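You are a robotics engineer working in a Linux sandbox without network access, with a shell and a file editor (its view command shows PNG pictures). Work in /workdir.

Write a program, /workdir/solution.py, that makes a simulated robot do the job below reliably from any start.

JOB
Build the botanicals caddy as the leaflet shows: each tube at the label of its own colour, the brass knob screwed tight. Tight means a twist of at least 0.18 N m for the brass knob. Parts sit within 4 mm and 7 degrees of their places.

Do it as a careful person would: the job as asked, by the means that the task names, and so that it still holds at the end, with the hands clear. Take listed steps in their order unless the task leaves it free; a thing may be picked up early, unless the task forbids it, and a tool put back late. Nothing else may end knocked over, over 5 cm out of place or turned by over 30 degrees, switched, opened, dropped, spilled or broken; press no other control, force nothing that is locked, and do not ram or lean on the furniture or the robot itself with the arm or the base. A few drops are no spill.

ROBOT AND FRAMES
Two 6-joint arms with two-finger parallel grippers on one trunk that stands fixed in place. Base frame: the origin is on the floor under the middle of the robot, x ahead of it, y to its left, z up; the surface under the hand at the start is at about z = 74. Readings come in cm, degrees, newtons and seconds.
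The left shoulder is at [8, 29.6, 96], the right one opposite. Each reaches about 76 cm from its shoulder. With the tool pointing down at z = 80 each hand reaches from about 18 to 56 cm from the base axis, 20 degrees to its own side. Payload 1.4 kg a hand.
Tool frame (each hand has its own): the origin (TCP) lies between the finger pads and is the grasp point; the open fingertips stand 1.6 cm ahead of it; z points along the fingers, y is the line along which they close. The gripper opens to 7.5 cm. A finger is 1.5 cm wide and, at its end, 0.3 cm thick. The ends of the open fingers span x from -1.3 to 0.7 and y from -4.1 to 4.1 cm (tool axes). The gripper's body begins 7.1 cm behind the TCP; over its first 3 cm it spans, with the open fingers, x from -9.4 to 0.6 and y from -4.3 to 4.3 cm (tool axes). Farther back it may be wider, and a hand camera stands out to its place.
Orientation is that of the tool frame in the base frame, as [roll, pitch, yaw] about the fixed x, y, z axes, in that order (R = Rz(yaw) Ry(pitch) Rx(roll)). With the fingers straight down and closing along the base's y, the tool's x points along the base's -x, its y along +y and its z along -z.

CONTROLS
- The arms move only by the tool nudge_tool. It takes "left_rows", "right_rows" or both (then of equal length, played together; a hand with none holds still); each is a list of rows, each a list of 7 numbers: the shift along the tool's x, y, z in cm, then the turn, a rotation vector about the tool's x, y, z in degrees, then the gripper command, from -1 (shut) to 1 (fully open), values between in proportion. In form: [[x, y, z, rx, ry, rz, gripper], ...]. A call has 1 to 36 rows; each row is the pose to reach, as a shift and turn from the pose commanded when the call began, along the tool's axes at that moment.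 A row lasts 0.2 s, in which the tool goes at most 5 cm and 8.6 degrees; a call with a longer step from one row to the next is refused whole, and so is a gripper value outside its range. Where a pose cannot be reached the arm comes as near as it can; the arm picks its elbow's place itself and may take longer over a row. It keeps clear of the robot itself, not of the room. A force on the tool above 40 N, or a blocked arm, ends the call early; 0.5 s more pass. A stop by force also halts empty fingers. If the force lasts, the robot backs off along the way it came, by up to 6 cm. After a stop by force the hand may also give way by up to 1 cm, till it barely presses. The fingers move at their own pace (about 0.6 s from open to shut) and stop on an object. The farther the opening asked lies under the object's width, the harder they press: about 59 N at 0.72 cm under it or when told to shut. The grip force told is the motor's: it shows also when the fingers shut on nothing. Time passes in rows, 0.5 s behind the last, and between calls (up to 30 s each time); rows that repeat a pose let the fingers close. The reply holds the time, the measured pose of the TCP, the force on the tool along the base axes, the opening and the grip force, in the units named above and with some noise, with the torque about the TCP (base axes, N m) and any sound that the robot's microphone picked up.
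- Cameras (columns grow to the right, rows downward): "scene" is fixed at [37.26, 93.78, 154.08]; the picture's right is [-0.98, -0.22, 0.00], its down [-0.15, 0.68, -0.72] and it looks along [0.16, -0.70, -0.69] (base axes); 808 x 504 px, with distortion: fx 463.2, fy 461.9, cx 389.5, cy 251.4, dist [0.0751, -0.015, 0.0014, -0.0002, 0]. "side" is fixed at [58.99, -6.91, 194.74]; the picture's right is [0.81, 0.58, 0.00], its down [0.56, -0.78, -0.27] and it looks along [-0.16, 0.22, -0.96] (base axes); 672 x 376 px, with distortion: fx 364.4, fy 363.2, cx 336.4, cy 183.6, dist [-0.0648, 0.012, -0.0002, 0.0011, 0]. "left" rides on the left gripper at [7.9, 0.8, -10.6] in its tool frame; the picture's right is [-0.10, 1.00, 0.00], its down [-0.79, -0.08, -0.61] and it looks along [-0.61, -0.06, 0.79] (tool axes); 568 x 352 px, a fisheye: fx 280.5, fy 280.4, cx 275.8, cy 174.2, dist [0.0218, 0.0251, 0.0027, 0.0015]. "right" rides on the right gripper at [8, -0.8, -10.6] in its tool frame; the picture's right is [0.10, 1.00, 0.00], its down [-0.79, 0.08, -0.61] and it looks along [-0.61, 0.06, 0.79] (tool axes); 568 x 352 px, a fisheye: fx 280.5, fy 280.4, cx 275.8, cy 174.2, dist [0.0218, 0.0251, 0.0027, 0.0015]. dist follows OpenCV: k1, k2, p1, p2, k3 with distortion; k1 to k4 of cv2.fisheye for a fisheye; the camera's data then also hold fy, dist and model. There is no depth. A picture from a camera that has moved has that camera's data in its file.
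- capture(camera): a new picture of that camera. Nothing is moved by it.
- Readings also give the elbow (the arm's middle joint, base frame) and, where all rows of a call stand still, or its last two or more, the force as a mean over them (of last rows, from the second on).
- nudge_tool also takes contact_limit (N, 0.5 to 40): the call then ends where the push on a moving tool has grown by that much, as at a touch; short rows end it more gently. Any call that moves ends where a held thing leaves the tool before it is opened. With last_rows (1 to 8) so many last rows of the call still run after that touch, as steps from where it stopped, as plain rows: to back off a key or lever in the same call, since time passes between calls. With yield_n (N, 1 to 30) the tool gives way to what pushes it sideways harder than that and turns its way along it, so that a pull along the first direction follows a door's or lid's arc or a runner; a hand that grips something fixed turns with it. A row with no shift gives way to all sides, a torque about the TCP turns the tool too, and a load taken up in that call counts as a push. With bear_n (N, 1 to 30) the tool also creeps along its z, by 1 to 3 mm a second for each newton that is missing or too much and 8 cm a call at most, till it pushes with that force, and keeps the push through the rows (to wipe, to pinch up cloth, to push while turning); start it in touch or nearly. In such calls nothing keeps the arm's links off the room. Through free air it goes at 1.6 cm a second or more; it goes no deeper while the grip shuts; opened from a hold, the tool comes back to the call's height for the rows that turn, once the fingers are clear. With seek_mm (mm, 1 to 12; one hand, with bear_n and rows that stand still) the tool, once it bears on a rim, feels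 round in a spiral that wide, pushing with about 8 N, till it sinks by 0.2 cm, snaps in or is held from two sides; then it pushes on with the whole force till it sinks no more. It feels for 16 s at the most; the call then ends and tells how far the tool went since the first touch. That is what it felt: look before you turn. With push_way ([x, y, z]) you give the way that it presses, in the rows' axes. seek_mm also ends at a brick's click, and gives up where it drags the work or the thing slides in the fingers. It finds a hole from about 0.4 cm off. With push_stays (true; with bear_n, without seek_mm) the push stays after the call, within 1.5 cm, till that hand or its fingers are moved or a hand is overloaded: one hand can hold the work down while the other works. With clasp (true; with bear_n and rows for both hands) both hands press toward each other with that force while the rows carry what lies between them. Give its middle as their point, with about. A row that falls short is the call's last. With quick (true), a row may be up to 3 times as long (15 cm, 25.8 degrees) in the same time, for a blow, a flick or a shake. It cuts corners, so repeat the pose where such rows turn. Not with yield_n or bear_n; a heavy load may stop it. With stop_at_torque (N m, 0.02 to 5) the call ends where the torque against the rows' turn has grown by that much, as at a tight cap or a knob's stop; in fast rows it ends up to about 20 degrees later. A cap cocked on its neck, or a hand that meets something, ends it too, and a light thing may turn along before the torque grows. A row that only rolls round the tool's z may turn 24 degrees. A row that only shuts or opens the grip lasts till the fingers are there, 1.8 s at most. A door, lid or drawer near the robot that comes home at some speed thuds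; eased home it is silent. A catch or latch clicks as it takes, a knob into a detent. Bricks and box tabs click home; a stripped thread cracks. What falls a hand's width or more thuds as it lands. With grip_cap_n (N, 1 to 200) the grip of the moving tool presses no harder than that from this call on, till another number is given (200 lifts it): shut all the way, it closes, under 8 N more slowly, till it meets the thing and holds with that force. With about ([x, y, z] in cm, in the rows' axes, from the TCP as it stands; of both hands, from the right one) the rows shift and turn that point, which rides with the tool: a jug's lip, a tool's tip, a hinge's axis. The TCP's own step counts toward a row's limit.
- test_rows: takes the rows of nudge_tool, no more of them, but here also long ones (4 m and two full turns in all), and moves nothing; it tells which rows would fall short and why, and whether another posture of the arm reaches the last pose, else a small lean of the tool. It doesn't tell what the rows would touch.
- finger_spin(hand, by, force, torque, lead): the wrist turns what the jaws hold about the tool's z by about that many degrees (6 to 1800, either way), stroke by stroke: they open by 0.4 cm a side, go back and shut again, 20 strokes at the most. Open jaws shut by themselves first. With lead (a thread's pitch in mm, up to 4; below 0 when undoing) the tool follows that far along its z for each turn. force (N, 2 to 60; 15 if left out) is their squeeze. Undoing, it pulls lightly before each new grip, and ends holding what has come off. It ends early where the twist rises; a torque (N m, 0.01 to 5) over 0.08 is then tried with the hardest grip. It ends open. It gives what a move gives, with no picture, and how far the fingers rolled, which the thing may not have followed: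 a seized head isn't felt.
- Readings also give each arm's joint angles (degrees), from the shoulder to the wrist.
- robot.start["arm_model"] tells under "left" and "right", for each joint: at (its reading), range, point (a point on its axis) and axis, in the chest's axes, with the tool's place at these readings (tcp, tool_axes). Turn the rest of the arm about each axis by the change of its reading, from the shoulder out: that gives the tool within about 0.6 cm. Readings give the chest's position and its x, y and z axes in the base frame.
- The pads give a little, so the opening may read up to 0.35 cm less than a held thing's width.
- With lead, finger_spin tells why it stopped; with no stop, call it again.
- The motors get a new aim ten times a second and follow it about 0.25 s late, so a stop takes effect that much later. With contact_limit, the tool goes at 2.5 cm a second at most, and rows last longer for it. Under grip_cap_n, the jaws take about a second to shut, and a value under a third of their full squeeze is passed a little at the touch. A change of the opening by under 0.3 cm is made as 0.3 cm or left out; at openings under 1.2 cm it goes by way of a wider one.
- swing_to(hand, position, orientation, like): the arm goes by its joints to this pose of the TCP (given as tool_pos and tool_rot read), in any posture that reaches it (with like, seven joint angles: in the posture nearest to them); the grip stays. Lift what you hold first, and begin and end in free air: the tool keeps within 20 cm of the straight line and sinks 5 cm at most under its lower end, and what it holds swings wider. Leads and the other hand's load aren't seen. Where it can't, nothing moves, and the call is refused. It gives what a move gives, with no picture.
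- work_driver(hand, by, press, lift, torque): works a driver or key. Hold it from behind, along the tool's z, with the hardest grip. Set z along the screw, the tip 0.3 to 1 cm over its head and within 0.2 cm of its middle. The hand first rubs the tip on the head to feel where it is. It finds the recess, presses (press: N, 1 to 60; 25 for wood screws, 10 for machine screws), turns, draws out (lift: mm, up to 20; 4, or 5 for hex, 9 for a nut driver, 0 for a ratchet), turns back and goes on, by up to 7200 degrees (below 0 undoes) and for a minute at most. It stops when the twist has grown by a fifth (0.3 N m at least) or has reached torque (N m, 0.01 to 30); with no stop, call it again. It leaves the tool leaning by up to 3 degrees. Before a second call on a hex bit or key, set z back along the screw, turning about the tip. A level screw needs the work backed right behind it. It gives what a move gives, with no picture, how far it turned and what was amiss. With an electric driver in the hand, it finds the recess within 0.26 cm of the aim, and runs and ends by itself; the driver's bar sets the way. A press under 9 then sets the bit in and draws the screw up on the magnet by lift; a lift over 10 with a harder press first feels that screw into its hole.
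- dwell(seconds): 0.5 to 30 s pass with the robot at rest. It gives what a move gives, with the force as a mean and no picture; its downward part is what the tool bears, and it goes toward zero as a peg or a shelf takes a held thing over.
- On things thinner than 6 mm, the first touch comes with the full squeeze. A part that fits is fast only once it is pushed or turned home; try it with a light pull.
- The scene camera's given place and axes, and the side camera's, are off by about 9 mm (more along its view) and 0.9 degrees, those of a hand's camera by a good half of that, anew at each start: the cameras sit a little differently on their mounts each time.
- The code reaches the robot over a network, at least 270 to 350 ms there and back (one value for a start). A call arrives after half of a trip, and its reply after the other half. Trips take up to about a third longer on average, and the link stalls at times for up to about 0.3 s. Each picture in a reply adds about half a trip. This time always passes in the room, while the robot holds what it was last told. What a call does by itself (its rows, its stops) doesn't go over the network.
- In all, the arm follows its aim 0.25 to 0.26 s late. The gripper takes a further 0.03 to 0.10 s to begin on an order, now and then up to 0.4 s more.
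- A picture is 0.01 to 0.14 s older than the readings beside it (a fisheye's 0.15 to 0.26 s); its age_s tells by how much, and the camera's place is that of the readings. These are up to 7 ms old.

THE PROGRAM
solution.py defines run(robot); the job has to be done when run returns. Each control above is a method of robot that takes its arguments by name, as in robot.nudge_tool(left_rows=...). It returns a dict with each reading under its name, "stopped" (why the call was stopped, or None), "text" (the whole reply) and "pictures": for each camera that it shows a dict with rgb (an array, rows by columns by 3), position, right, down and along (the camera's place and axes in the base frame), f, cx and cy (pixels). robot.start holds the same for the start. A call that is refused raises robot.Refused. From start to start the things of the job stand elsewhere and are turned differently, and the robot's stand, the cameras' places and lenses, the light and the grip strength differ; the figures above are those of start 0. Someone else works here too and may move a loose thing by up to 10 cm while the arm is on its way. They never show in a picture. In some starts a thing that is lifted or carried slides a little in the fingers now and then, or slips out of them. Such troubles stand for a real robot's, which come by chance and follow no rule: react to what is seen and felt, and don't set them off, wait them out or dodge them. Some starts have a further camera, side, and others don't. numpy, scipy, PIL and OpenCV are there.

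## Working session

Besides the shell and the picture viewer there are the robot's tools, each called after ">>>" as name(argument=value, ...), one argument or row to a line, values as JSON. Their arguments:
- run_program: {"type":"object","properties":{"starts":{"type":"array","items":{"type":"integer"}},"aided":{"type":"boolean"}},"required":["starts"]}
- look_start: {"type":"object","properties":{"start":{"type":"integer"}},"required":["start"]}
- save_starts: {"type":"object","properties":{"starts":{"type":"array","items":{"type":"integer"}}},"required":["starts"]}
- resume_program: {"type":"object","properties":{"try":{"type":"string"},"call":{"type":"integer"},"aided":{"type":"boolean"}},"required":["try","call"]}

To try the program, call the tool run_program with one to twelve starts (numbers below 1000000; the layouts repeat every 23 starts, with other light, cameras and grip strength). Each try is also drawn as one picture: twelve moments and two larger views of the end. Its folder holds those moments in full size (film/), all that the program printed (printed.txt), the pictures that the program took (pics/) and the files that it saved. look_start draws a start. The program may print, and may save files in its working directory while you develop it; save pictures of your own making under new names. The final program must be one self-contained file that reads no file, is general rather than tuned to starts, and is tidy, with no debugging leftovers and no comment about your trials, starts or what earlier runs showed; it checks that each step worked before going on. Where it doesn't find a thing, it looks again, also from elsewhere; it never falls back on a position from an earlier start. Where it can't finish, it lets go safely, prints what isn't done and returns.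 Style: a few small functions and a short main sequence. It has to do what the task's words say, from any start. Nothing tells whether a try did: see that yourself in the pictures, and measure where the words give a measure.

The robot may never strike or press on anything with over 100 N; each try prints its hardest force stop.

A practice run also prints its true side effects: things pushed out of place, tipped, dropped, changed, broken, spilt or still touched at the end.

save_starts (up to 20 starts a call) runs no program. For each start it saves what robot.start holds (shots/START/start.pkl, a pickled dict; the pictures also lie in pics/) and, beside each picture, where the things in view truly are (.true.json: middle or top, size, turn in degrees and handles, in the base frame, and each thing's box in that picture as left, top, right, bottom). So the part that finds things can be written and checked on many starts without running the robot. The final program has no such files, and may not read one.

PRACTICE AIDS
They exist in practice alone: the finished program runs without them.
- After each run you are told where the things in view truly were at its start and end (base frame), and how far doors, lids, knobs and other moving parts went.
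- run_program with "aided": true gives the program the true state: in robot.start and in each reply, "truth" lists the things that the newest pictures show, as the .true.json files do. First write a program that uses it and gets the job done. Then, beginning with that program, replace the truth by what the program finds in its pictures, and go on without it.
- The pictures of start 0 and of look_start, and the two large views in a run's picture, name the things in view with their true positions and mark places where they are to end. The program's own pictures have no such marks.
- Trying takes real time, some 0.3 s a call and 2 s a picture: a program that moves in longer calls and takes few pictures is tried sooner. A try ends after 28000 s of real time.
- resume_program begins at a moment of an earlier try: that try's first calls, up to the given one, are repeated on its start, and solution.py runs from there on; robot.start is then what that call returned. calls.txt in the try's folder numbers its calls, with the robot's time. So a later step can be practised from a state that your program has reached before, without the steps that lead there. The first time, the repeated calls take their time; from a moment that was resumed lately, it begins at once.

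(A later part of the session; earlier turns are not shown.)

```bash
cat /tmp/bash_jobs.1000/e4cb1cb5bb92/stdout | tail -80; tail -5 /tmp/bash_jobs.1000/e4cb1cb5bb92/stderr
```

```text
305:0.1 1 | 326:0.1 2 | 442:0.4 2 | 463:0.3 0 | 486:0.4 1 | 531:0.5 1 | 559:0.3 -0 | 588:0.5 -4 | 227:0.5 3 | 302:0.3 -1 | 1050:0.4 0 | 273:0.7 5 BAD | 286:0.3 1 | 193:0.4 -6 | 258:0.2 2 | 378:0.3 -0 | 392:0.1 3 | 423:0.2 -1 | 250:0.4 3 | 348:NO | 362:0.2 -1 | 369:0.2 -1 | 405:0.3 0
305:0.1 1 | 326:0.1 2 | 442:0.4 2 | 463:0.3 0 | 486:0.4 1 | 531:0.5 0 | 559:0.2 0 | 588:0.5 -4 | 227:0.3 -1 | 302:0.5 -1 | 1050:0.3 0 | 273:0.3 1 | 286:0.3 1 | 193:0.4 -6 | 258:0.4 3 | 378:0.3 -0 | 392:0.3 0 | 423:0.3 -1 | 250:0.4 3 | 348:0.4 3 | 362:0.3 0 | 369:0.2 -1 | 405:0.3 0
305:0.1 1 | 326:0.1 2 | 442:0.4 2 | 463:0.3 0 | 486:0.4 1 | 531:0.5 1 | 559:0.2 1 | 588:0.2 1 | 227:0.2 -0 | 302:0.3 -0 | 1050:0.4 -0 | 273:0.3 1 | 286:0.3 1 | 193:0.4 -6 | 258:0.5 4 | 378:0.2 -0 | 392:0.2 -1 | 423:0.3 -1 | 250:0.4 3 | 348:NO | 362:0.2 -1 | 369:0.2 -1 | 405:0.3 0
```

```bash
cd /workdir; wc -l src/*; cat src/a_geometry.py src/b_model.py src/c_arm.py
```

```text
  115 src/a_geometry.py
  155 src/b_model.py
  245 src/c_arm.py
  129 src/d_vision.py
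  246 src/e_world.py
  481 src/f_job.py
  111 src/z_dev.py
 1482 total
"""Build the botanicals caddy: sleeve, guide plate, sleeve, seven tubes, brass knob.

One Kalman filter holds the errors of the arms, the cameras and the parts' places. It is fed
by fitting the parts' outlines to the pictures, and every move is aimed through it.
Lengths are in cm, angles in degrees, and poses are 4x4 matrices.
"""
from collections import namedtuple
from functools import cache

import cv2
import numpy as np
from numpy.linalg import LinAlgError, inv, norm
from scipy.spatial import ConvexHull
from scipy.spatial.transform import Rotation

X, Y, Z = range(3)
TABLE = 74.0

# A part is a stack of drums (radius, bottom, top) on its own z axis, some with a ring of holes.
# The drums from number `painted` on carry its colour; `grip` is the height at which it is held.
Shape = namedtuple("Shape", "drums hole painted grip")
BASE = Shape([(10.0, 0, 2.0), (0.4, 2.0, 14.2)], 1.45, 0, 4.0)
PLATE = Shape([(8.0, 0, 0.6), (1.25, 0.6, 2.4)], 1.45, 0, 2.2)
SLEEVE = Shape([(1.2, 0, 4.2)], 0, 0, 3.2)
TUBE = Shape([(1.0, 0.25, 7.9), (1.3, 8.9, 10.5)], 0, 1, 9.8)
KNOB = Shape([(1.2, 0, 0.55), (0.88, 0.85, 1.7), (1.6, 1.7, 3.1), (1.3, 3.4, 3.45)], 0, 0, 2.6)
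LABELS = ("blue", "red", "yellow", "purple", "green", "pink", "orange")
SECTOR = 360 / len(LABELS)
RING = 5.8
WELLS = RING * np.exp(1j * np.radians(SECTOR * np.arange(len(LABELS))))
BASE_TOP, ROD_TOP = (drum[2] for drum in BASE.drums)
STACK = np.cumsum([BASE_TOP] + [shape.drums[-1][2] for shape in (SLEEVE, PLATE, SLEEVE)])
THREAD_START = ROD_TOP - 0.68
WELL_FLOOR = 0.85

# Ranges of hue, saturation and brightness, taking the table's grey as neutral and as 1.
COLOURS = {"marble": (-180, 180, 0.0, 0.2, 1.2, 9), "bamboo": (28, 62, 0.22, 0.66, 0.3, 9),
           "walnut": (8, 29, 0.2, 0.75, 0, 1.05), "brass": (36, 62, 0.3, 1, 0, 9),
           "blue": (-145, -115, 0.3, 1, 0, 9), "red": (-9, 9, 0.48, 1, 0, 9),
           "yellow": (42, 75, 0.5, 1, 0, 9), "purple": (-104, -65, 0.28, 1, 0, 9),
           "green": (95, 150, 0.2, 1, 0, 9), "pink": (-55, -5, 0.15, 0.52, 0, 9),
           "orange": (16, 35, 0.58, 1, 0.5, 9), "grey": (-180, 180, 0.0, 0.2, 0, 9)}


class Trouble(Exception):
    """A step did not work."""


# ---------------------------------------------------------------- geometry

def shift(x=0.0, y=0.0, z=0.0):
    pose = np.eye(4)
    pose[:3, 3] = x, y, z
    return pose


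def turn(axis, angle):
    pose, i, j = np.eye(4), (axis + 1) % 3, (axis + 2) % 3
    pose[i, i] = pose[j, j] = np.cos(np.radians(angle))
    pose[j, i] = np.sin(np.radians(angle))
    pose[i, j] = -pose[j, i]
    return pose


def to_pose(step):
    """The pose for six numbers: a shift and a rotation vector."""
    pose = shift(*step[:3])
    pose[:3, :3] = cv2.Rodrigues(np.radians(step[3:]))[0]
    return pose


def to_step(pose):
    return np.r_[pose[:3, 3], Rotation.from_matrix(pose[:3, :3]).as_rotvec(degrees=True)]


def carry(pose, points):
    return np.asarray(points) @ pose[:3, :3].T + pose[:3, 3]


def between(start, goal, pace):
    """Poses along the straight way to the goal; the first and last steps are short ones."""
    way, spin = goal[:3, 3] - start[:3, 3], to_step(inv(start) @ goal) * (0, 0, 0, 1, 1, 1)
    count = int(max(norm(way) / pace, norm(spin) / 4.5)) + 1
    shares = np.r_[0.15, 1:count, count - 0.3, count] / count
    return [shift(*way * share) @ start @ to_pose(spin * share) for share in shares]


def bearing(vector):
    return np.degrees(np.arctan2(vector[Y], vector[X]))


def flat(points):
    """The first two coordinates as complex numbers."""
    return points[..., X] + 1j * points[..., Y]


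def raised(spots, height):
    return np.stack([spots.real, spots.imag, np.zeros(spots.shape) + height], -1)


def circle(radius, height, centre=0j):
    """A level circle in short pieces, as rows of middle and extent."""
    count = int(16 + 7 * radius)
    spokes = np.exp(2j * np.pi * np.arange(count) / count)
    return np.c_[raised(centre + radius * spokes, height), raised(2j * np.pi * radius * spokes / count, 0)]


def line(start, end, spacing=0.4):
    """A straight line in short pieces, as rows of middle and extent."""
    way = np.subtract(end, start)
    count = int(norm(way) / spacing) + 1
    points = start + np.outer((np.arange(count) + 0.5) / count, way)
    return np.c_[points, np.tile(way / count, (count, 1))]


# ---------------------------------------------------------------- what is known

SPINS = [turn(Z, SECTOR * step / 6) for step in range(6 * len(WELLS))]


class Belief:
    """Mean and covariance of all the small unknown errors."""

    def __init__(self):
        self.mean, self.cov = np.zeros(0), np.zeros((0, 0))

    def add(self, sigma):
        slot = len(self.mean) + np.arange(len(sigma))
        self.mean, self.cov = np.pad(self.mean, (0, len(slot))), np.pad(self.cov, (0, len(slot)))
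        self.fade(slot, 0, sigma)
        return slot

    @property
    def state(self):
        return self.mean, self.cov

    @state.setter
    def state(self, state):
        self.mean, self.cov = state

    def fade(self, slot, keep, sigma):
        """Keep a share of these errors and add fresh doubt to them."""
        scale = np.ones(len(self.mean))
        scale[slot] = keep
        self.mean, self.cov = self.mean * scale, self.cov * np.outer(scale, scale)
        self.cov[slot, slot] += np.square(sigma)

    def mix(self, slot, matrix):
        """Replace these errors by sums of each other."""
        change = np.eye(len(self.mean))
        change[np.ix_(slot, slot)] = matrix
        self.mean, self.cov = change @ self.mean, change @ self.cov @ change.T


class Frame:
    """A pose, free or riding on a parent, that is known up to an error in the belief."""
    freedom = np.ones(6)

    def __init__(self, belief, anchor=None, sigma=np.zeros(6), parent=None):
        self.belief, self.anchor, self.parent = belief, anchor, parent
        self.slot = belief.add(sigma)

    def put(self, anchor, sigma=np.zeros(6), parent=None):
        self.anchor, self.parent = anchor, parent
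        self.belief.fade(self.slot, 0, self.freedom * sigma)

    def doubt(self, sigma):
        self.belief.fade(self.slot, 1, self.freedom * sigma)

    def slots(self):
        return np.r_[self.slot, self.parent.slots()] if self.parent else self.slot

    def pose(self, errors=None):
        errors = self.belief.mean if errors is None else errors
        own = self.anchor @ to_pose(errors[self.slot])
        return self.parent.pose(errors) @ own if self.parent else own


class Part(Frame):
    def __init__(self, belief, name, shape, colour):
        super().__init__(belief)
        self.name, self.shape, self.colour = name, shape, colour
        self.girth = next(2 * radius for radius, _, top in shape.drums if top > shape.grip)
        self.middle = np.array([0, 0, shape.drums[-1][2] / 2])
        self.freedom = np.r_[np.ones(5), bool(shape.hole)]
        self.spins = SPINS[::6] if shape.hole else SPINS
        self.seat = self.mouths = self.last = None

    def assign(self, seat, *mouths):
        """Give the part its place on the base, and the parts and heights where it meets a rod or hole."""
        self.seat, self.mouths = seat, [(guide, height - seat[Z, 3]) for guide, height in mouths]

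    def located(self):
        return self.anchor is not None and (self.parent or self).anchor is not None

    def loose(self):
        return self.located() and not self.parent

    def upright(self):
        return self.pose()[Z, Z] > 0.8

    def lose(self):
        if self.located():
            self.last = self.pose()
        self.put(None)

    def renumber(self, wells):
        """Turn the part's axes on by so many wells, with all that is known about it."""
        change = turn(Z, SECTOR * wells)
        self.belief.mix(self.slot, np.kron(np.eye(2), change[:3, :3].T))
        self.anchor = self.anchor @ change

    def level(self, sigma):
        """A doubt along and about the base frame's axes, in the part's own."""
        return (np.reshape(sigma, (2, 3)) @ self.pose()[:3, :3] ** 2).ravel()

    def outline(self, eye):
        """The part's edges for an eye at this place, all in the part's own axes."""
        edges = []
        for radius, bottom, top in self.shape.drums:
            edges += [circle(radius, bottom), circle(radius - 0.03, top)]
            graze = np.arccos(min(radius / abs(flat(eye)), 1))
            for spot in radius * np.exp(1j * (np.angle(flat(eye)) + np.array([graze, -graze]))):
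                edges.append(line(raised(spot, bottom), raised(spot, top)))
        top = self.shape.drums[0][2]
        for well in WELLS if self.shape.hole else ():
            edges.append(circle(self.shape.hole, top - 0.1, well))
            if self.shape is PLATE:
                edges.append(circle(self.shape.hole, 0, well))
            else:
                label = raised(np.array([7.8 - 2.2j, 9.3 - 2.2j, 9.3 + 2.2j, 7.8 + 2.2j]) * well / RING, top)
                edges += [line(label[k - 1], label[k], 0.7) for k in range(4)]
        return np.vstack(edges)

    def hides(self, eye, points, first=0):
        """Which of the points lie behind this part's drums, from the first on."""
        local = inv(self.pose())
        points = carry(local, points)
        rays = carry(local, eye) - points + 1e-9
        start, way = flat(points), flat(rays)
        hidden = np.zeros(len(points), bool)
        for radius, bottom, top in self.shape.drums[first:]:
            span = np.sort([(z - points[:, Z]) / rays[:, Z] for z in (bottom + 0.02, top - 0.11)], 0).clip(0, 1)
            hit = (span[1] > span[0]) & (abs(start + way * np.clip(-(start / way).real, *span)) < radius - 0.05)
            if radius > RING:
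                ends = (start + way * span)[..., None]
                hit &= ~(abs(ends - WELLS) < self.shape.hole + 0.03).all(0).any(1)
            hidden |= hit
        return hidden

    def skin(self, pose=None):
        """Points all over the part, to keep the hands away from."""
        rings = [circle(radius, z)[:, :3] for outer, bottom, top in self.shape.drums
                 for radius in np.arange(outer, 0, -2.0)
                 for z in np.linspace(top, bottom, int((top - bottom) / 1.2) + 1)]
        return carry(self.pose() if pose is None else pose, np.vstack(rings)[::3])


class Fingers(Frame):
    """The fingers' edges, which tell how a hand's camera sits on its mount."""
    EDGES = ([(-0.644, 0, 1.4), (-1.266, 0, 0.7), (-1.876, 0, 0), (-2.834, 0, -1.5), (-4.158, 0, -3.5)],
             [(0.6, 0.239, 1.3), (0.6, 0.466, 0), (0.6, 0.699, -1.3), (0.6, 1.408, -3), (0.6, 2.076, -4.6)],
             [(0.449, 0.05, 1.6), (0.449, 0.25, 1.6)])

    def outline(self, _eye):
        chains = [np.add(chain, (0, self.parent.width / 2, 0)) * (1, side, 1)
                  for chain in self.EDGES for side in (1, -1)]
        return np.vstack([line(a, b, 0.15) for chain in chains for a, b in zip(chain, chain[1:])])


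# ---------------------------------------------------------------- the arms

LINKS = ((Z, shift(2, 0, 0)), (Y, shift(z=26.4)), (Y, shift(z=25.22)),
         (Y, shift(z=7.4)), (X, shift()), (Z, shift(4.4, 0, 16.65)))
JOINT_RANGE = np.array([(-140, -80, 14, -70, -82, -112), (140, 112, 150, 97, 82, 112)])
PAD = shift(-0.2, 0, 0.5)
EMPTY, OPEN = 1.5, 7.5
CRUISE = TABLE + 16.5
FRICTION = np.outer((-1, 1), (0.3, 0.7, 0.55, 0.4, 0.35, 0.25))
# How far a joint may be from its reading: a fixed offset, sag per metre of lever,
# play with its last direction, and a rest that changes from pose to pose.
JOINT_DOUBT = np.array([(0.6, 0.7, 0.7, 2.2, 2.2, 2.6), (0.0, 1.0, 0.7, 2.5, 2.0, 0.5),
                        (0.15, 0.02, 0.02, 0.05, 0.06, 0.06), (0.03, 0.04, 0.04, 0.12, 0.12, 0.12)])
SHOULDER_DOUBT = (0.6, 0.5, 0.25, 0.25, 0.6, 0)


def box(xs, ys, zs):
    return [(x, y, z) for x in xs for y in ys for z in zs]


@cache
def hand_blocks(width):
    """Corners of convex blocks that cover a hand: finger ends and roots, body, wrist, camera."""
    tip, waist = box((0.6, -0.6), (0, 0.3), [1.6]), box((0.6, -2.9), (0, 0.7), [-1.3])
    end = tip + box([-1.9], (0, 0.3), [0]) + waist
    root = waist + box((0.6, -3.0), (0, 2.8), [-6.3]) + box((0.6, -6.6), (0, 1.0), [-7.1])
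    fingers = [np.add(block, (0, width / 2, 0)) * (1, side, 1) for block in (end, root) for side in (1, -1)]
    return fingers + [np.array(block) for block in (
        box((-9.4, 0.8), (-4.5, 4.5), (-7.1, -13)), box((-8.5, 0.5), (-5, 5), (-13, -26)),
        box((0, 9.2), (-2.5, 2.5), (-9.8, -12.3)))]


@cache
def hand_faces(width):
    return [ConvexHull(block).equations for block in hand_blocks(width)]


def hand_gaps(points, width):
    """How far points, given in the tool's axes, are from the hand."""
    return np.min([(faces[:, :3] @ points.T + faces[:, 3:]).max(0) for faces in hand_faces(width)], 0)


def chain(joints):
    """The poses of an arm's links, from its shoulder out to the tool."""
    poses = [np.eye(4)]
    for (axis, link), angle in zip(LINKS, joints):
        poses.append(poses[-1] @ turn(axis, angle) @ link)
    return poses


def solve(pose):
    """The joint angles that give the tool this pose from the shoulder."""
    wrist = (pose @ inv(LINKS[5][1]))[:3, 3]
    plane = turn(Z, -bearing(wrist))[:3, :3]
    wrist, axes = plane @ wrist, plane @ pose[:3, :3]
    pitch = np.arctan2(axes[X, Z], axes[Z, Z]) % (2 * np.pi)
    upper, fore, last = (link[Z, 3] for _, link in LINKS[1:4])
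    reach = wrist[Z] + 1j * (wrist[X] - LINKS[0][1][X, 3]) - last * np.exp(1j * pitch)
    elbow = np.arccos(np.clip((abs(reach) ** 2 - upper ** 2 - fore ** 2) / (2 * upper * fore), -1, 1))
    lean = np.angle(reach / (upper + fore * np.exp(1j * elbow)))
    return np.degrees([np.arctan2(plane[X, Y], plane[X, X]), lean, elbow, pitch - lean - elbow,
                       -np.arcsin(axes[Y, Z].clip(-1, 1)), np.arctan2(axes[Y, X], axes[Y, Y])])


class Arm:
    def __init__(self, robot, side, belief):
        self.robot, self.side, self.belief = robot, side, belief
        self.outward = 1 if side == "left" else -1
        self.shoulder = np.add(robot.start["chest position"], (6, 30 * self.outward, 0))
        self.mount = Frame(belief, shift(*self.shoulder), SHOULDER_DOUBT)
        self.slot = belief.add(JOINT_DOUBT.ravel())
        self.joints, self.way = None, np.zeros(6)
        self.read(robot.start)
        self.command, self.opening = self.joints, OPEN
        self.lag, self.adrift = FRICTION.copy(), False
        self.hold, self.load = Frame(belief, PAD, parent=self), None
        self.balks = []  # postures in which the present step has failed

    def read(self, reply):
        pose = shift(*reply[self.side + "_tool_pos"])
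        pose[:3, :3] = Rotation.from_euler("xyz", reply[self.side + "_tool_rot"], degrees=True).as_matrix()
        joints = solve(inv(self.mount.anchor) @ pose)
        if self.joints is not None:
            moved = joints - self.joints
            self.way = np.clip(self.way + moved / 0.2, -1, 1)
            keep = np.exp(-norm(moved) / 40)
            self.belief.fade(self.slot[-6:], keep, JOINT_DOUBT[-1] * np.sqrt(1 - keep ** 2))
        self.joints, self.width, self.reply = joints, reply[self.side + "_width"], reply
        poses = chain(joints)
        weight = carry(poses[-1], (-3, 0, -10))
        self.levers = np.array([np.cross(weight - pose[:3, 3], (0, 0, -0.01)) @ pose[:3, axis]
                                for pose, (axis, _) in zip(poses, LINKS)])

    def slots(self):
        return np.r_[self.slot, self.mount.slot]

    def faults(self, errors):
        """By how much the joints truly stand off their readings."""
        causes = [np.ones(6), self.levers - (0, 0.35, 0.2, 0, 0, 0), self.way, np.ones(6)]
        return (errors[self.slot].reshape(-1, 6) * causes).sum(0)

    def pose(self, errors=None):
        errors = self.belief.mean if errors is None else errors
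        return self.mount.pose(errors) @ chain(self.joints + self.faults(errors))[-1]

    def angles(self, pose):
        """The joints' readings at which the tool truly has this pose."""
        return solve(inv(self.mount.pose()) @ pose) - self.faults(self.belief.mean)

    def hides(self, eye, points):
        """Which of the points lie behind this hand, leaving out its camera."""
        local = inv(self.pose())
        points, eye = carry(local, points), carry(local, eye)
        hidden = np.zeros(len(points), bool)
        for faces in hand_faces(self.width)[:-1]:
            gap = points @ faces[:, :3].T + faces[:, 3] - 0.15
            rate = (eye - points) @ faces[:, :3].T + 1e-9
            enter = np.where(rate < 0, -gap / rate, 0).max(1)
            hidden |= enter < np.where(rate > 0, -gap / rate, 1).min(1)
        return hidden

    def twist(self):
        """The torque on the tool about the vertical, in N m."""
        return self.reply[self.side + "_moment"][Z]

    def send(self, commands, **options):
        """Play joint commands, a row each, and tell whether all of them ran."""
        for first in range(0, len(commands), 36):
            batch, back = commands[first:first + 36], inv(chain(self.command)[-1])
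            rows = [[*to_step(back @ chain(row)[-1]), 2 * self.opening / OPEN - 1] for row in batch]
            self.read(self.robot.nudge_tool(**{self.side + "_rows": np.array(rows).tolist()}, **options))
            cut = self.reply["stopped"] or "out of reach" in self.reply["text"]
            self.command, self.adrift = (self.joints, True) if cut else (batch[-1], self.adrift)
            if self.load and self.width < EMPTY:
                raise Trouble(f"the {self.load.name} is not in the fingers")
            if cut:
                return False
        return True

    def realign(self):
        """Rows count from the last command, which a stop leaves in doubt: set it outright."""
        readings = [self.reply[f"{self.side}_{name}"] for name in ("tool_pos", "tool_rot", "joint angles")]
        self.adrift = False
        self.read(self.robot.swing_to(hand=self.side, **dict(zip(("position", "orientation", "like"), readings))))
        self.command, self.lag = self.joints, FRICTION.copy()

    def drive(self, aims, free=True, **options):
        """Bring the joints to these readings, leading each by the lag that friction gives it.

        The lags are learnt from moves that end in free air.
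        """
        last, lead, way, commands = self.joints, self.command - self.joints, np.zeros(6), []
        for aim in aims:
            moving = abs(aim - last) > 0.05
            way, last = np.where(moving, aim - last, way), np.where(moving, aim, last)
            lead = lead + (np.select([way < 0, way > 0], self.lag, lead) - lead).clip(-1, 1)
            commands.append(last + lead)
        done = self.send(commands, **options)
        if done and free:
            seen = (self.command - self.joints).clip(-2.5, 2.5)
            self.lag += 0.85 * (seen - self.lag) * [way < 0, way > 0]
        return done

    def follow(self, poses, **options):
        return self.drive([self.angles(pose) for pose in poses], **options)

    def move(self, goal, pace=1.0, **options):
        return self.follow(between(self.pose(), goal, pace), **options)

    def trim(self, frame, spot, within=0.05):
        """Bring a frame that rides on the hand over a spot, with the wrist alone, which moves finest."""
        for _ in range(4):
            miss = (spot - frame.pose()[:3, 3])[:2]
            if norm(miss) < within:
                break
            sweeps = [np.cross(pose[:3, axis], frame.pose()[:3, 3] - self.shoulder - pose[:3, 3])[:2]
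                      for pose, axis in zip(chain(self.joints)[3:], (Y, X))]
            change = np.degrees(np.linalg.lstsq(np.transpose(sweeps), miss, rcond=0.1)[0]).clip(-2, 2)
            self.drive([self.joints + np.r_[0, 0, 0, change, 0]] * 2)

    def grip(self, opening):
        self.opening = opening
        self.send([self.command])

    def take(self, part):
        """Shut the fingers on the part. The pads centre it and square it to themselves."""
        held = inv(self.pose() @ PAD) @ part.pose() @ shift(z=part.shape.grip)
        held[Y, 3] = 0
        square = held[:3, Z] * ((1, 0, 1) if abs(held[Y, Z]) < 0.7 else (0, 1, 0))
        squaring = to_pose(np.r_[0, 0, 0, np.degrees(np.cross(held[:3, Z], square / norm(square)))])
        self.hold.put(PAD, (0.12, 0.02, 0.12, 0.7, 1.0, 1.0), self)
        part.put(squaring @ held @ shift(z=-part.shape.grip), parent=self.hold)
        self.load, self.origin = part, part.pose()
        self.grip(0)

    def grasp(self):
        """The tool's pose in the axes of the part that it holds."""
        return inv(self.load.pose()) @ self.pose()

    def overhead(self, pose):
        """The pose lifted till hand and load pass over everything, tipped up if that is out of reach."""
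        corners = np.vstack(hand_blocks(self.width))
        if self.load:
            corners = np.r_[corners, carry(inv(self.pose()), self.load.skin())]
        heading = turn(Z, bearing(pose[:3, 3] - self.shoulder))
        for tip in range(0, 25, 3):
            high = pose.copy()
            high[:3, :3] = (heading @ turn(Y, -tip) @ heading.T @ pose)[:3, :3]
            high[Z, 3] += max(CRUISE - carry(high, corners)[:, Z].min(), 0)
            joints = self.angles(high)
            if joints[2] > 24 and joints[3] < 92:
                break
        return high

    def standoff(self, pose):
        """How far the hand in this pose is from the robot's shoulder and from the beam under it."""
        corners = carry(pose, np.vstack(hand_blocks(OPEN))) - self.shoulder
        return min(abs(flat(corners)).min() - 8.5, np.maximum(corners[:, X] - 11.3, corners[:, Z] + 10).min())

    def travel(self, goal):
        """Go up, across and down to the goal."""
        stops = [self.pose(), self.overhead(self.pose()), self.overhead(goal), goal]
        poses = [pose for a, b in zip(stops, stops[1:]) for pose in between(a, b, 2.5)]
        arrived = self.follow([shift(x=max(-self.standoff(pose), 0)) @ pose for pose in poses])
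        if self.adrift:
            self.realign()
        if not arrived:
            raise Trouble(f"the {self.side} arm was stopped on its way")

    def strain(self, pose, width, obstacles, rise=0):
        """What a pose and a rise from it cost: little where easy and clear, infinity where impossible."""
        if rise:
            return self.strain(pose, width, obstacles) + self.strain(shift(z=rise) @ pose, width, obstacles)
        joints = self.angles(pose)
        if (joints < JOINT_RANGE[0]).any() or (joints > JOINT_RANGE[1]).any():
            return np.inf
        room = min(hand_gaps(carry(inv(pose), obstacles), width).min(), self.standoff(pose),
                   carry(pose, np.vstack(hand_blocks(width)))[:, Z].min() - TABLE)
        if room < 0.1:
            return np.inf
        elbow = max(50 - joints[2], joints[2] - 125, 0)
        return (norm([elbow / 15, joints[4] / 40, joints[5] / 60, max(1.3 - room, 0) / 0.3]) ** 2
                + sum(4 * np.exp(-(norm(joints - balk) / 30) ** 2) for balk in self.balks))
```

```bash
cd /workdir; cat src/d_vision.py src/e_world.py
```

```text
# ---------------------------------------------------------------- seeing

TABLE_TOP = np.arange(16, 86, 0.4)[:, None] + 1j * np.arange(-56, 68, 0.4)
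STIFFNESS = 0.15  # matched edges that an error of one standard deviation has to gain
SEEN = 0.28  # the share of its edges that a part has to show
PLAIN = 22  # the evidence with which one view is enough
CHANCE = np.random.default_rng(0)


def sample(field, pixels):
    pixels = np.atleast_2d(pixels).astype(np.complex64)
    return cv2.remap(field, pixels.real.copy(), pixels.imag.copy(), cv2.INTER_LINEAR)


def twists(frame):
    """How a frame shifts and turns, in the base frame, with each of the errors."""
    errors, back = frame.belief.mean, inv(frame.pose())
    columns = np.zeros((6, len(errors)))
    for index in frame.slots():
        change = frame.pose(errors + 1e-4 * (np.arange(len(errors)) == index)) @ back * 1e4
        columns[:, index] = change[(0, 1, 2, 2, 0, 1), (3, 3, 3, 1, 2, 0)]
    return columns


class View:
    """One picture. Pixels are complex numbers: column + 1j * row."""

    def __init__(self, camera, picture):
        self.camera, self.lens = camera, picture
        self.image = cv2.GaussianBlur(np.asarray(picture["rgb"], np.float32), (0, 0), 0.6)
        slope = (cv2.Sobel(self.image, -1, 1, 0) + 1j * cv2.Sobel(self.image, -1, 0, 1)) / 8
        tensor = (slope ** 2).sum(2)
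        tensor /= abs(tensor) + 12 + 4 * np.median(abs(tensor))
        self.grain = np.dstack([tensor.real, tensor.imag])
        table = self.pixels(raised(TABLE_TOP[::8, ::8].ravel(), TABLE))
        shades = sample(self.image, table[self.shows(table)] if self.shows(table).any() else table)[0] + 1
        plain = np.ptp(shades, axis=1) / shades.max(1) + 0.5 * (abs(shades[:, 1] - 150) > 75)
        self.grey = np.median(shades[plain <= max(plain.min(), 0.25)], 0)
        self.hsv = cv2.cvtColor(self.image / self.grey, cv2.COLOR_RGB2HSV)
        self.hsv[..., 0] = (self.hsv[..., 0] + 180) % 360 - 180

    def pixels(self, points):
        points = carry(inv(self.camera.pose()), points)
        lens, k, spot = self.lens, np.r_[self.lens.get("dist", ()), np.zeros(5)], flat(points) + 1e-9
        angle = np.arctan2(abs(spot), points[..., Z])
        if lens.get("model") == "fisheye":
            spot *= angle * np.polyval([*k[3::-1], 1], np.minimum(angle, 1.3) ** 2) / abs(spot)
        else:
            spot *= np.tan(np.minimum(angle, 1.4)) / abs(spot)
            square, skew = np.minimum(abs(spot) ** 2, 2), k[3] + 1j * k[2]
            spot *= np.polyval([k[4], k[1], k[0], 1], square) + 2 * (spot * skew.conjugate()).real
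            spot += skew * square
        return spot.real * lens["f"] + lens["cx"] + 1j * (spot.imag * lens.get("fy", lens["f"]) + lens["cy"])

    def tint(self, colour, fade=1.0):
        """Where the picture has this colour, perhaps faded."""
        low, high = np.multiply(COLOURS[colour][::2], (1, fade, fade ** 3)), COLOURS[colour][1::2]
        return np.float32(cv2.inRange(self.hsv, tuple(low), high) > 0)

    def shows(self, pixels):
        rows, columns = self.image.shape[:2]
        return (abs(pixels.real - columns / 2) < columns / 2 - 5) & (abs(pixels.imag - rows / 2) < rows / 2 - 5)

    def trace(self, outline):
        """An outline's pixels, its pieces' extents, and how the pixels move as it shifts and turns."""
        points, extents = outline[:, :3], outline[:, 3:]
        pixels, *nudged = self.pixels(points + 0.01 * np.eye(4, 3, -1)[:, None])
        slopes = (nudged - pixels).T * 100
        return pixels, (slopes * extents).sum(1), np.c_[slopes, np.cross(points, slopes)]

    def match(self, pixels, normals, blur=0.5):
        """How well the picture's edges run along each of these pixels, from -1 to 1."""
        return (flat(sample(cv2.GaussianBlur(self.grain, (0, 0), blur), pixels)) / normals ** 2).real

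    def search(self, pixels, normals, motion, weights, stain):
        """The likeliest step, in standard deviations of each motion, that lays the pixels on edges
        and the stain on its colour."""
        some = slice(0, None, len(pixels) // 300 + 1)
        pixels, normals, motion, weights = pixels[some], normals[some], motion[some], weights[some] * some.step
        sizes, modes = np.linalg.eigh((motion.conj().T @ motion).real / len(pixels))
        sizes, modes, best = np.sqrt(abs(sizes[:-9:-1])) + 1e-3, modes.T[:-9:-1], np.zeros((1, 8))
        radius = sizes[0]
        while radius > 0.45:
            count, blur = 3000 if radius > 4 else 600, max(radius / 5, 0.7)
            spread = np.minimum(radius / sizes, 1)
            tries = best[np.arange(count) % len(best)] * np.sqrt(1 - spread ** 4)
            tries = np.r_[best, tries + CHANCE.normal(0, 1.4 * spread, tries.shape)]
            score = self.match(pixels + tries @ (modes @ motion.T), normals, blur) @ weights * np.hypot(1, blur)
            if stain:
                score += weights.sum() * stain.contrast(tries @ modes)
            best = tries[np.argsort(STIFFNESS * (tries ** 2).sum(1) - score)[:40]]
            radius *= 0.65
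        return best[0] @ modes

    def edges(self, pixels, normals, reach):
        """How far along each normal the next clear edge lies, and whether there is one."""
        steps = np.arange(-reach - 1, reach + 1.1, 0.25)
        strip = sample(self.image, pixels[:, None] + normals[:, None] * steps)
        slope, steps = norm(strip[:, 6:] - strip[:, :-6], axis=2), steps[4:-4]
        before, here, after = slope[:, :-2], slope[:, 1:-1], slope[:, 2:]
        peaks = np.where((here >= before) & (here > after) & (here > 7), here / (1 + (2 * steps / reach) ** 2), 0)
        pick = np.arange(len(pixels)), peaks.argmax(1)
        fine = (before - after)[pick] / np.minimum((before - 2 * here + after)[pick], -1e-6) / 8
        return steps[pick[1]] + fine.clip(-0.2, 0.2), peaks[pick] > 0


class Stain:
    """Spots in a view that lie on a part's coloured drums or round about them."""
    SPOTS = np.sqrt(np.linspace(0, 1, 200)) * np.exp(2.4j * np.arange(200))

    def __init__(self, world, view, part, effect):
        camera, painted = view.camera.pose(), part.shape.drums[part.shape.painted:]
        eye, bottom, top = camera[:3, 3], painted[0][1], painted[-1][2]
        spots = raised(self.SPOTS * (np.hypot(max(painted)[0], (top - bottom) / 2) * 1.2 + 0.4), 0)
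        spots = carry(part.pose(), (0, 0, (bottom + top) / 2)) + spots @ camera[:3, :3].T
        clear, on = world.in_sight(view, spots, part), part.hides(eye, 2 * spots - eye, part.shape.painted)
        self.on, self.around = (zone / max(zone.sum(), 20) for zone in (clear & on, clear & ~on))
        self.pixels, _, motion = view.trace(np.c_[spots, spots])
        self.motion, self.tint = motion @ effect, view.tint(part.colour, 0.7)

    def contrast(self, steps):
        """By how much more the colour shows on the part than around it, after each of these steps."""
        return sample(self.tint, self.pixels + steps @ self.motion.T) @ (self.on - self.around)

    def bare(self, step):
        """The share of the part that is seen to lack its colour."""
        return (1 - sample(self.tint, self.pixels + self.motion @ step)[0]) @ self.on


# How a part may shift and turn unseen: on the table, in the fingers, in its seat, out of its seat.
NUDGE = np.array([0.5, 0.5, 0, 0, 0, 2.5])
SLIDE = np.array([0.6, 0.12, 0.6, 1.25, 6, 1.25])
WOBBLE = np.array([0.03, 0.03, 0, 0.2, 0.2, 1.5])
JOLT = np.array([0.5, 0.5, 0.5, 4, 4, 2.5])
SWIVEL = 8  # how far the plate may turn on the rod, leaning the tubes with it
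CAMERA_DOUBT = (1.0, 1.0, 1.5, 0.9, 0.9, 0.9)
HOLDER_FLOOR, HOLDER_TOP = 0.6, 2.6


class World:
    """The arms, cameras and parts, and the looking that keeps the belief about them true."""

    def __init__(self, robot):
        self.robot, self.belief = robot, Belief()
        self.arms = {side: Arm(robot, side, self.belief) for side in ("left", "right")}
        self.cameras = {}
        for name, picture in robot.start["pictures"].items():
            pose, arm = shift(*picture["position"]), self.arms.get(name)
            axes = np.transpose([picture["right"], picture["down"], picture["along"]])
            pose[:3, :3] = Rotation.from_matrix(axes).as_matrix()
            if arm:
                self.cameras[name] = Frame(self.belief, inv(arm.pose()) @ pose, np.full(6, 0.5), arm)
            else:
                self.cameras[name] = Frame(self.belief, pose, CAMERA_DOUBT)
        self.base = Part(self.belief, "base", BASE, "marble")
        self.plate = Part(self.belief, "guide plate", PLATE, "bamboo")
        self.sleeves = [Part(self.belief, "sleeve", SLEEVE, "walnut") for _ in range(2)]
        self.tubes = [Part(self.belief, colour + " tube", TUBE, colour) for colour in LABELS]
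        self.knob = Part(self.belief, "knob", KNOB, "brass")
        self.parts = [self.base, self.plate, *self.tubes, *self.sleeves, self.knob]
        self.holders = []  # points on the holders that the tubes come in

    def other(self, arm):
        return self.arms["right" if arm.side == "left" else "left"]

    def known(self):
        return [part for part in self.parts if part.located()]

    def riders(self, part):
        return [other for other in self.known() if other.parent is part]

    def capture(self, *names):
        """Let the arms settle, read both, and take a picture with each of these cameras."""
        reply = self.robot.dwell(seconds=0.5)
        for arm in self.arms.values():
            arm.read(reply)
        return [View(self.cameras[name], self.robot.capture(camera=name)["pictures"][name]) for name in names]

    def capture_all(self):
        return self.capture(*sorted(self.cameras, key=lambda name: name in self.arms))

    def forget_fixed_cameras(self):
        for camera in self.cameras.values():
            if not camera.parent:
                camera.put(camera.anchor, CAMERA_DOUBT)

    def in_sight(self, view, points, but=None):
        eye, clear = view.camera.pose()[:3, 3], view.shows(view.pixels(points))
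        for thing in [*self.arms.values(), *self.known()]:
            if thing is not but:
                clear[clear] = ~thing.hides(eye, points[clear])
        return clear

    def outline(self, view, parts):
        """The visible edges of these parts, and for each point the number of its part."""
        edges = [part.outline((inv(part.pose()) @ view.camera.pose())[:3, 3]) for part in parts]
        owners = np.repeat(range(len(parts)), [len(rows) for rows in edges])
        edges = np.vstack([np.c_[carry(part.pose(), rows[:, :3]), rows[:, 3:] @ part.pose()[:3, :3].T]
                           for part, rows in zip(parts, edges)])
        clear = self.in_sight(view, edges[:, :3]) | isinstance(parts[0], Fingers)
        return edges[clear], owners[clear]

    def fit(self, view, parts):
        """Fit the parts together to the view; the belief takes the fit in only where it is good.

        Tells the weight of the evidence from matching edges and colour, or zero.
        """
        prior, cov = self.belief.state
        sizes, modes = np.linalg.eigh(cov)
        root = (modes * np.sqrt(abs(sizes)))[:, sizes > 1e-8]
        effects = (np.array([twists(part) for part in parts]) - twists(view.camera)) @ root
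        resting = parts[0] in self.parts[1:] and parts[0].parent in (None, self.base)
        stain = resting and Stain(self, view, parts[0], effects[0])
        for reach in (None, 3.5, 2.5, 2.0, 1.5):
            outline, owners = self.outline(view, parts)
            if len(outline) < 15:
                break
            pixels, extents, motion = view.trace(outline)
            normals, scale = 1j * np.exp(1j * np.angle(extents)), abs(motion[:, :3]).mean(1)
            weights = abs(extents) / np.sqrt(40 + np.bincount(owners, abs(extents)))[owners]
            motion = np.vstack([motion[owners == index] @ effect for index, effect in enumerate(effects)])
            if reach is None:
                step = view.search(pixels, normals, motion, weights, stain)
            else:
                offsets, found = view.edges(pixels, normals, reach)
                slopes = (motion / normals[:, None]).real
                trust = weights * found / (1 + (2.5 * offsets / reach) ** 2) / (0.4 + 0.02 * scale) ** 2
                spread = inv(np.eye(len(step)) + slopes.T * trust @ slopes)
                step = spread @ (slopes.T * trust) @ (offsets + slopes @ step)
            self.belief.mean = prior + root @ step
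        else:
            paint, contrast = (min(3 - 3 * stain.bare(step), 1), stain.contrast(step)[0]) if stain else (1, 0)
            evidence = view.match(pixels, normals)[0] @ weights * paint - STIFFNESS * step @ step
            if evidence >= SEEN * weights.sum() + 0.5:
                self.belief.cov = root @ spread @ root.T
                return evidence + weights.sum() * max(contrast, 0)
        self.belief.mean = prior
        return 0

    def loosen(self, part, share):
        """Allow for so much of the ways in which a part and what sits on it may have moved."""
        if part.parent is None:
            part.doubt(share * part.level(NUDGE))
        elif part.parent is self.base:
            part.doubt(share * JOLT)
        else:
            part.parent.doubt(share * SLIDE)
        swivel = np.zeros(len(self.belief.mean))
        for rider in self.riders(part):
            self.belief.fade(rider.slot[3:], 1 - share, 1.5 * share * rider.freedom[3:])
            rider.doubt(WOBBLE)
            swivel[rider.slot[3:]] = np.r_[-rider.anchor[:2, 3] / RING, rider is self.plate] @ rider.anchor[:3, :3]
        self.belief.cov = self.belief.cov + np.outer(swivel, swivel) * (share * SWIVEL) ** 2

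    def track(self, views, part):
        """Follow a part and what sits on it, still or shifted a little, and tell whether it is seen."""
        before, tries = self.belief.state, []
        for share, handicap, order in ((0.04, 0, 1), (1, 2, 1), (1, 2, -1))[:len(views) + 1]:
            self.belief.state = before
            self.loosen(part, share)
            if evidence := sum(self.fit(view, [part, *self.riders(part)]) for view in views[::order]):
                tries.append((evidence - handicap, self.belief.state))
        _, self.belief.state = max(tries, key=lambda entry: entry[0], default=(0, before))
        return bool(tries)

    def look(self, cameras, *parts):
        """Take pictures and follow these parts in them."""
        views = self.capture(*cameras)
        for part in parts:
            if not self.track(views, part):
                raise Trouble(f"the {part.name} is not where it should be")
        return views

    def ground(self, part):
        """The height of what the part may rest on, all over the table."""
        heights = np.full(TABLE_TOP.shape, TABLE)
        for disc in (self.base, self.plate):
            if part.last is not None and not part.shape.hole and disc.located():
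                (radius, _, top), centre = disc.shape.drums[0], disc.pose()[:3, 3]
                heights[abs(TABLE_TOP - flat(centre)) < radius] = centre[Z] + top
        return heights

    def patches(self, views, part, height):
        """Places of the lone patches of the part's colour, so high over the ground."""
        radius, level, votes = max(part.shape.drums)[0], raised(TABLE_TOP, self.ground(part) + height), 0
        steps = np.arange(-int(2.5 * radius + 8), int(2.5 * radius + 9)) * 0.4
        beyond = abs(steps[:, None] + 1j * steps) - radius
        inside, around = (np.float32(zone) / zone.sum() for zone in (beyond < 0, abs(beyond - 2.2) < 1))
        for view in views:
            patch, grey = (sample(view.tint(colour), view.pixels(level)) for colour in (part.colour, "grey"))
            lone = (cv2.filter2D(patch, -1, inside) - 1.8 * cv2.filter2D(patch, -1, around)).clip(0, 1)
            votes += lone * (1 if part.shape is TUBE else cv2.filter2D(grey, -1, around) ** 2)
        if part.last is not None:
            votes *= np.exp(-abs(TABLE_TOP - flat(part.last[:, 3])) / 60)
        for _ in range(6):
            peak = np.unravel_index(votes.argmax(), votes.shape)
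            if votes[peak] > 0.08:
                yield level[peak]
            votes[abs(TABLE_TOP - TABLE_TOP[peak]) < radius + 1] = 0

    def guesses(self, views, part):
        """Pose, doubt and parent for each way that the part may rest; once lost, it may have fallen."""
        marker, lift = (self.plate, STACK[1]) if self.plate.parent is part else (part, 0)
        radius, bottom, top = max(marker.shape.drums)
        mark, fallen = lift + (bottom + top) / 2, part.last is not None and part is not self.base
        sigma = np.array((2, 2, 0.05, 0.05, 0.05, 12) if part.shape.hole else (0.6, 0.6, 0.05, 0.3, 0.3, 12))
        sigma += fallen * JOLT * (0, 0, 1, 1, 1, 0)
        ahead = 0 if part.last is None else bearing(part.last[:, X])
        postures = [(mark + HOLDER_FLOOR * (part.shape is TUBE), 0,
                     (ahead, ahead - SECTOR / 3, ahead + SECTOR / 3) if part.shape.hole else [0])]
        if fallen and part is self.plate:
            postures.append((3, 18, range(0, 360, 45)))
        elif fallen:
            postures.append((radius, 90, range(90, 270 if part.shape is SLEEVE else 450, 30)))
        if fallen and part is self.knob:
            postures.append((2 * part.middle[Z] - mark, 180, [0]))
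        for height, pitch, headings in postures:
            for spot in self.patches(views, marker, height):
                for heading in headings:
                    yield shift(*spot) @ turn(Z, heading) @ turn(Y, pitch) @ shift(z=-mark), sigma, None
        if fallen and part.seat is not None and self.base.located():
            yield part.seat, sigma * (0.1, 0.1, 0.5, 0.5, 0.5, 1), self.base

    def crowded(self, part):
        """Whether the part would stand on the table where another one does."""
        middle = carry(part.pose(), part.middle)
        return part.skin()[:, Z].min() < TABLE + 1.2 and any(
            abs(flat(carry(other.pose(), other.middle) - middle)) < other.shape.drums[0][0] + 0.7
            for other in self.known() if other is not part and other.parent is None)

    def find(self, views, part):
        """Look for the part all over the table; it is found where two views or a close one show it."""
        part.lose()
        before, best = self.belief.state, (0, None, None, self.belief.state)
        pivot = np.eye(6)
        pivot[(X, Y), (4, 3)] = np.radians((-part.shape.grip, part.shape.grip))
        for guess, sigma, parent in list(self.guesses(views, part)):
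            self.belief.state = before
            part.put(guess, parent=parent)
            part.doubt(part.level(sigma))
            self.belief.mix(part.slot, pivot)
            near = sorted(views, key=lambda view: norm((view.camera.pose() - part.pose())[:, 3]))
            matches = [match for view in near if (match := self.fit(view, [part]))]
            seen = len(matches) > 1 or sum(matches) > PLAIN
            if seen and sum(matches) > best[0] and (parent or not self.crowded(part)):
                best = sum(matches), guess, parent, self.belief.state
        _, part.anchor, part.parent, self.belief.state = best
        if part is self.base and part.anchor is not None and not self.read_labels(views):
            part.anchor = None

    def read_labels(self, views):
        """Turn the base's axes so that its wells lie at the labels in their order, if these are clear."""
        strip = np.add.outer((8.1, 8.55, 9.0), 1j * np.linspace(-2, 2, 9)).ravel()
        spots = carry(self.base.pose(), raised(np.outer(WELLS / RING, strip).ravel(), BASE_TOP))
        tints = 0
        for view in views:
            hue, depth, _ = cv2.cvtColor(sample(view.image, view.pixels(spots)) / view.grey, cv2.COLOR_RGB2HSV)[0].T
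            tints += (np.exp(1j * np.radians(hue)) * depth * self.in_sight(view, spots)).reshape(len(WELLS), -1).mean(1)
        wanted = np.exp(1j * np.radians([np.mean(COLOURS[colour][:2]) for colour in LABELS]))
        votes = [np.vdot(wanted - wanted.mean(), np.roll(tints, -step)).real for step in range(len(WELLS))]
        self.base.renumber(np.argmax(votes))
        return max(votes) > 1.3 * sorted(votes)[-2] + 0.1

    def clutter(self, *but):
        """Points on the parts and holders, and under the plate's overhang."""
        overhang = [self.plate.skin() - (0, 0, drop) for drop in (1.5, 3) if self.plate in self.riders(self.base)]
        return np.vstack([part.skin() for part in self.known() if part not in but] + overhang + self.holders)

    def obstacles(self, arm, *but):
        """Points on everything that this arm has to keep clear of, with room around the other hand."""
        around = np.array(box(range(-12, 13, 2), range(-10, 11, 2), range(-28, 5, 2)))
        around = around[abs(hand_gaps(around, OPEN) - 1.5) < 1]
        return np.r_[carry(self.other(arm).pose(), around), self.clutter(*but)]
```

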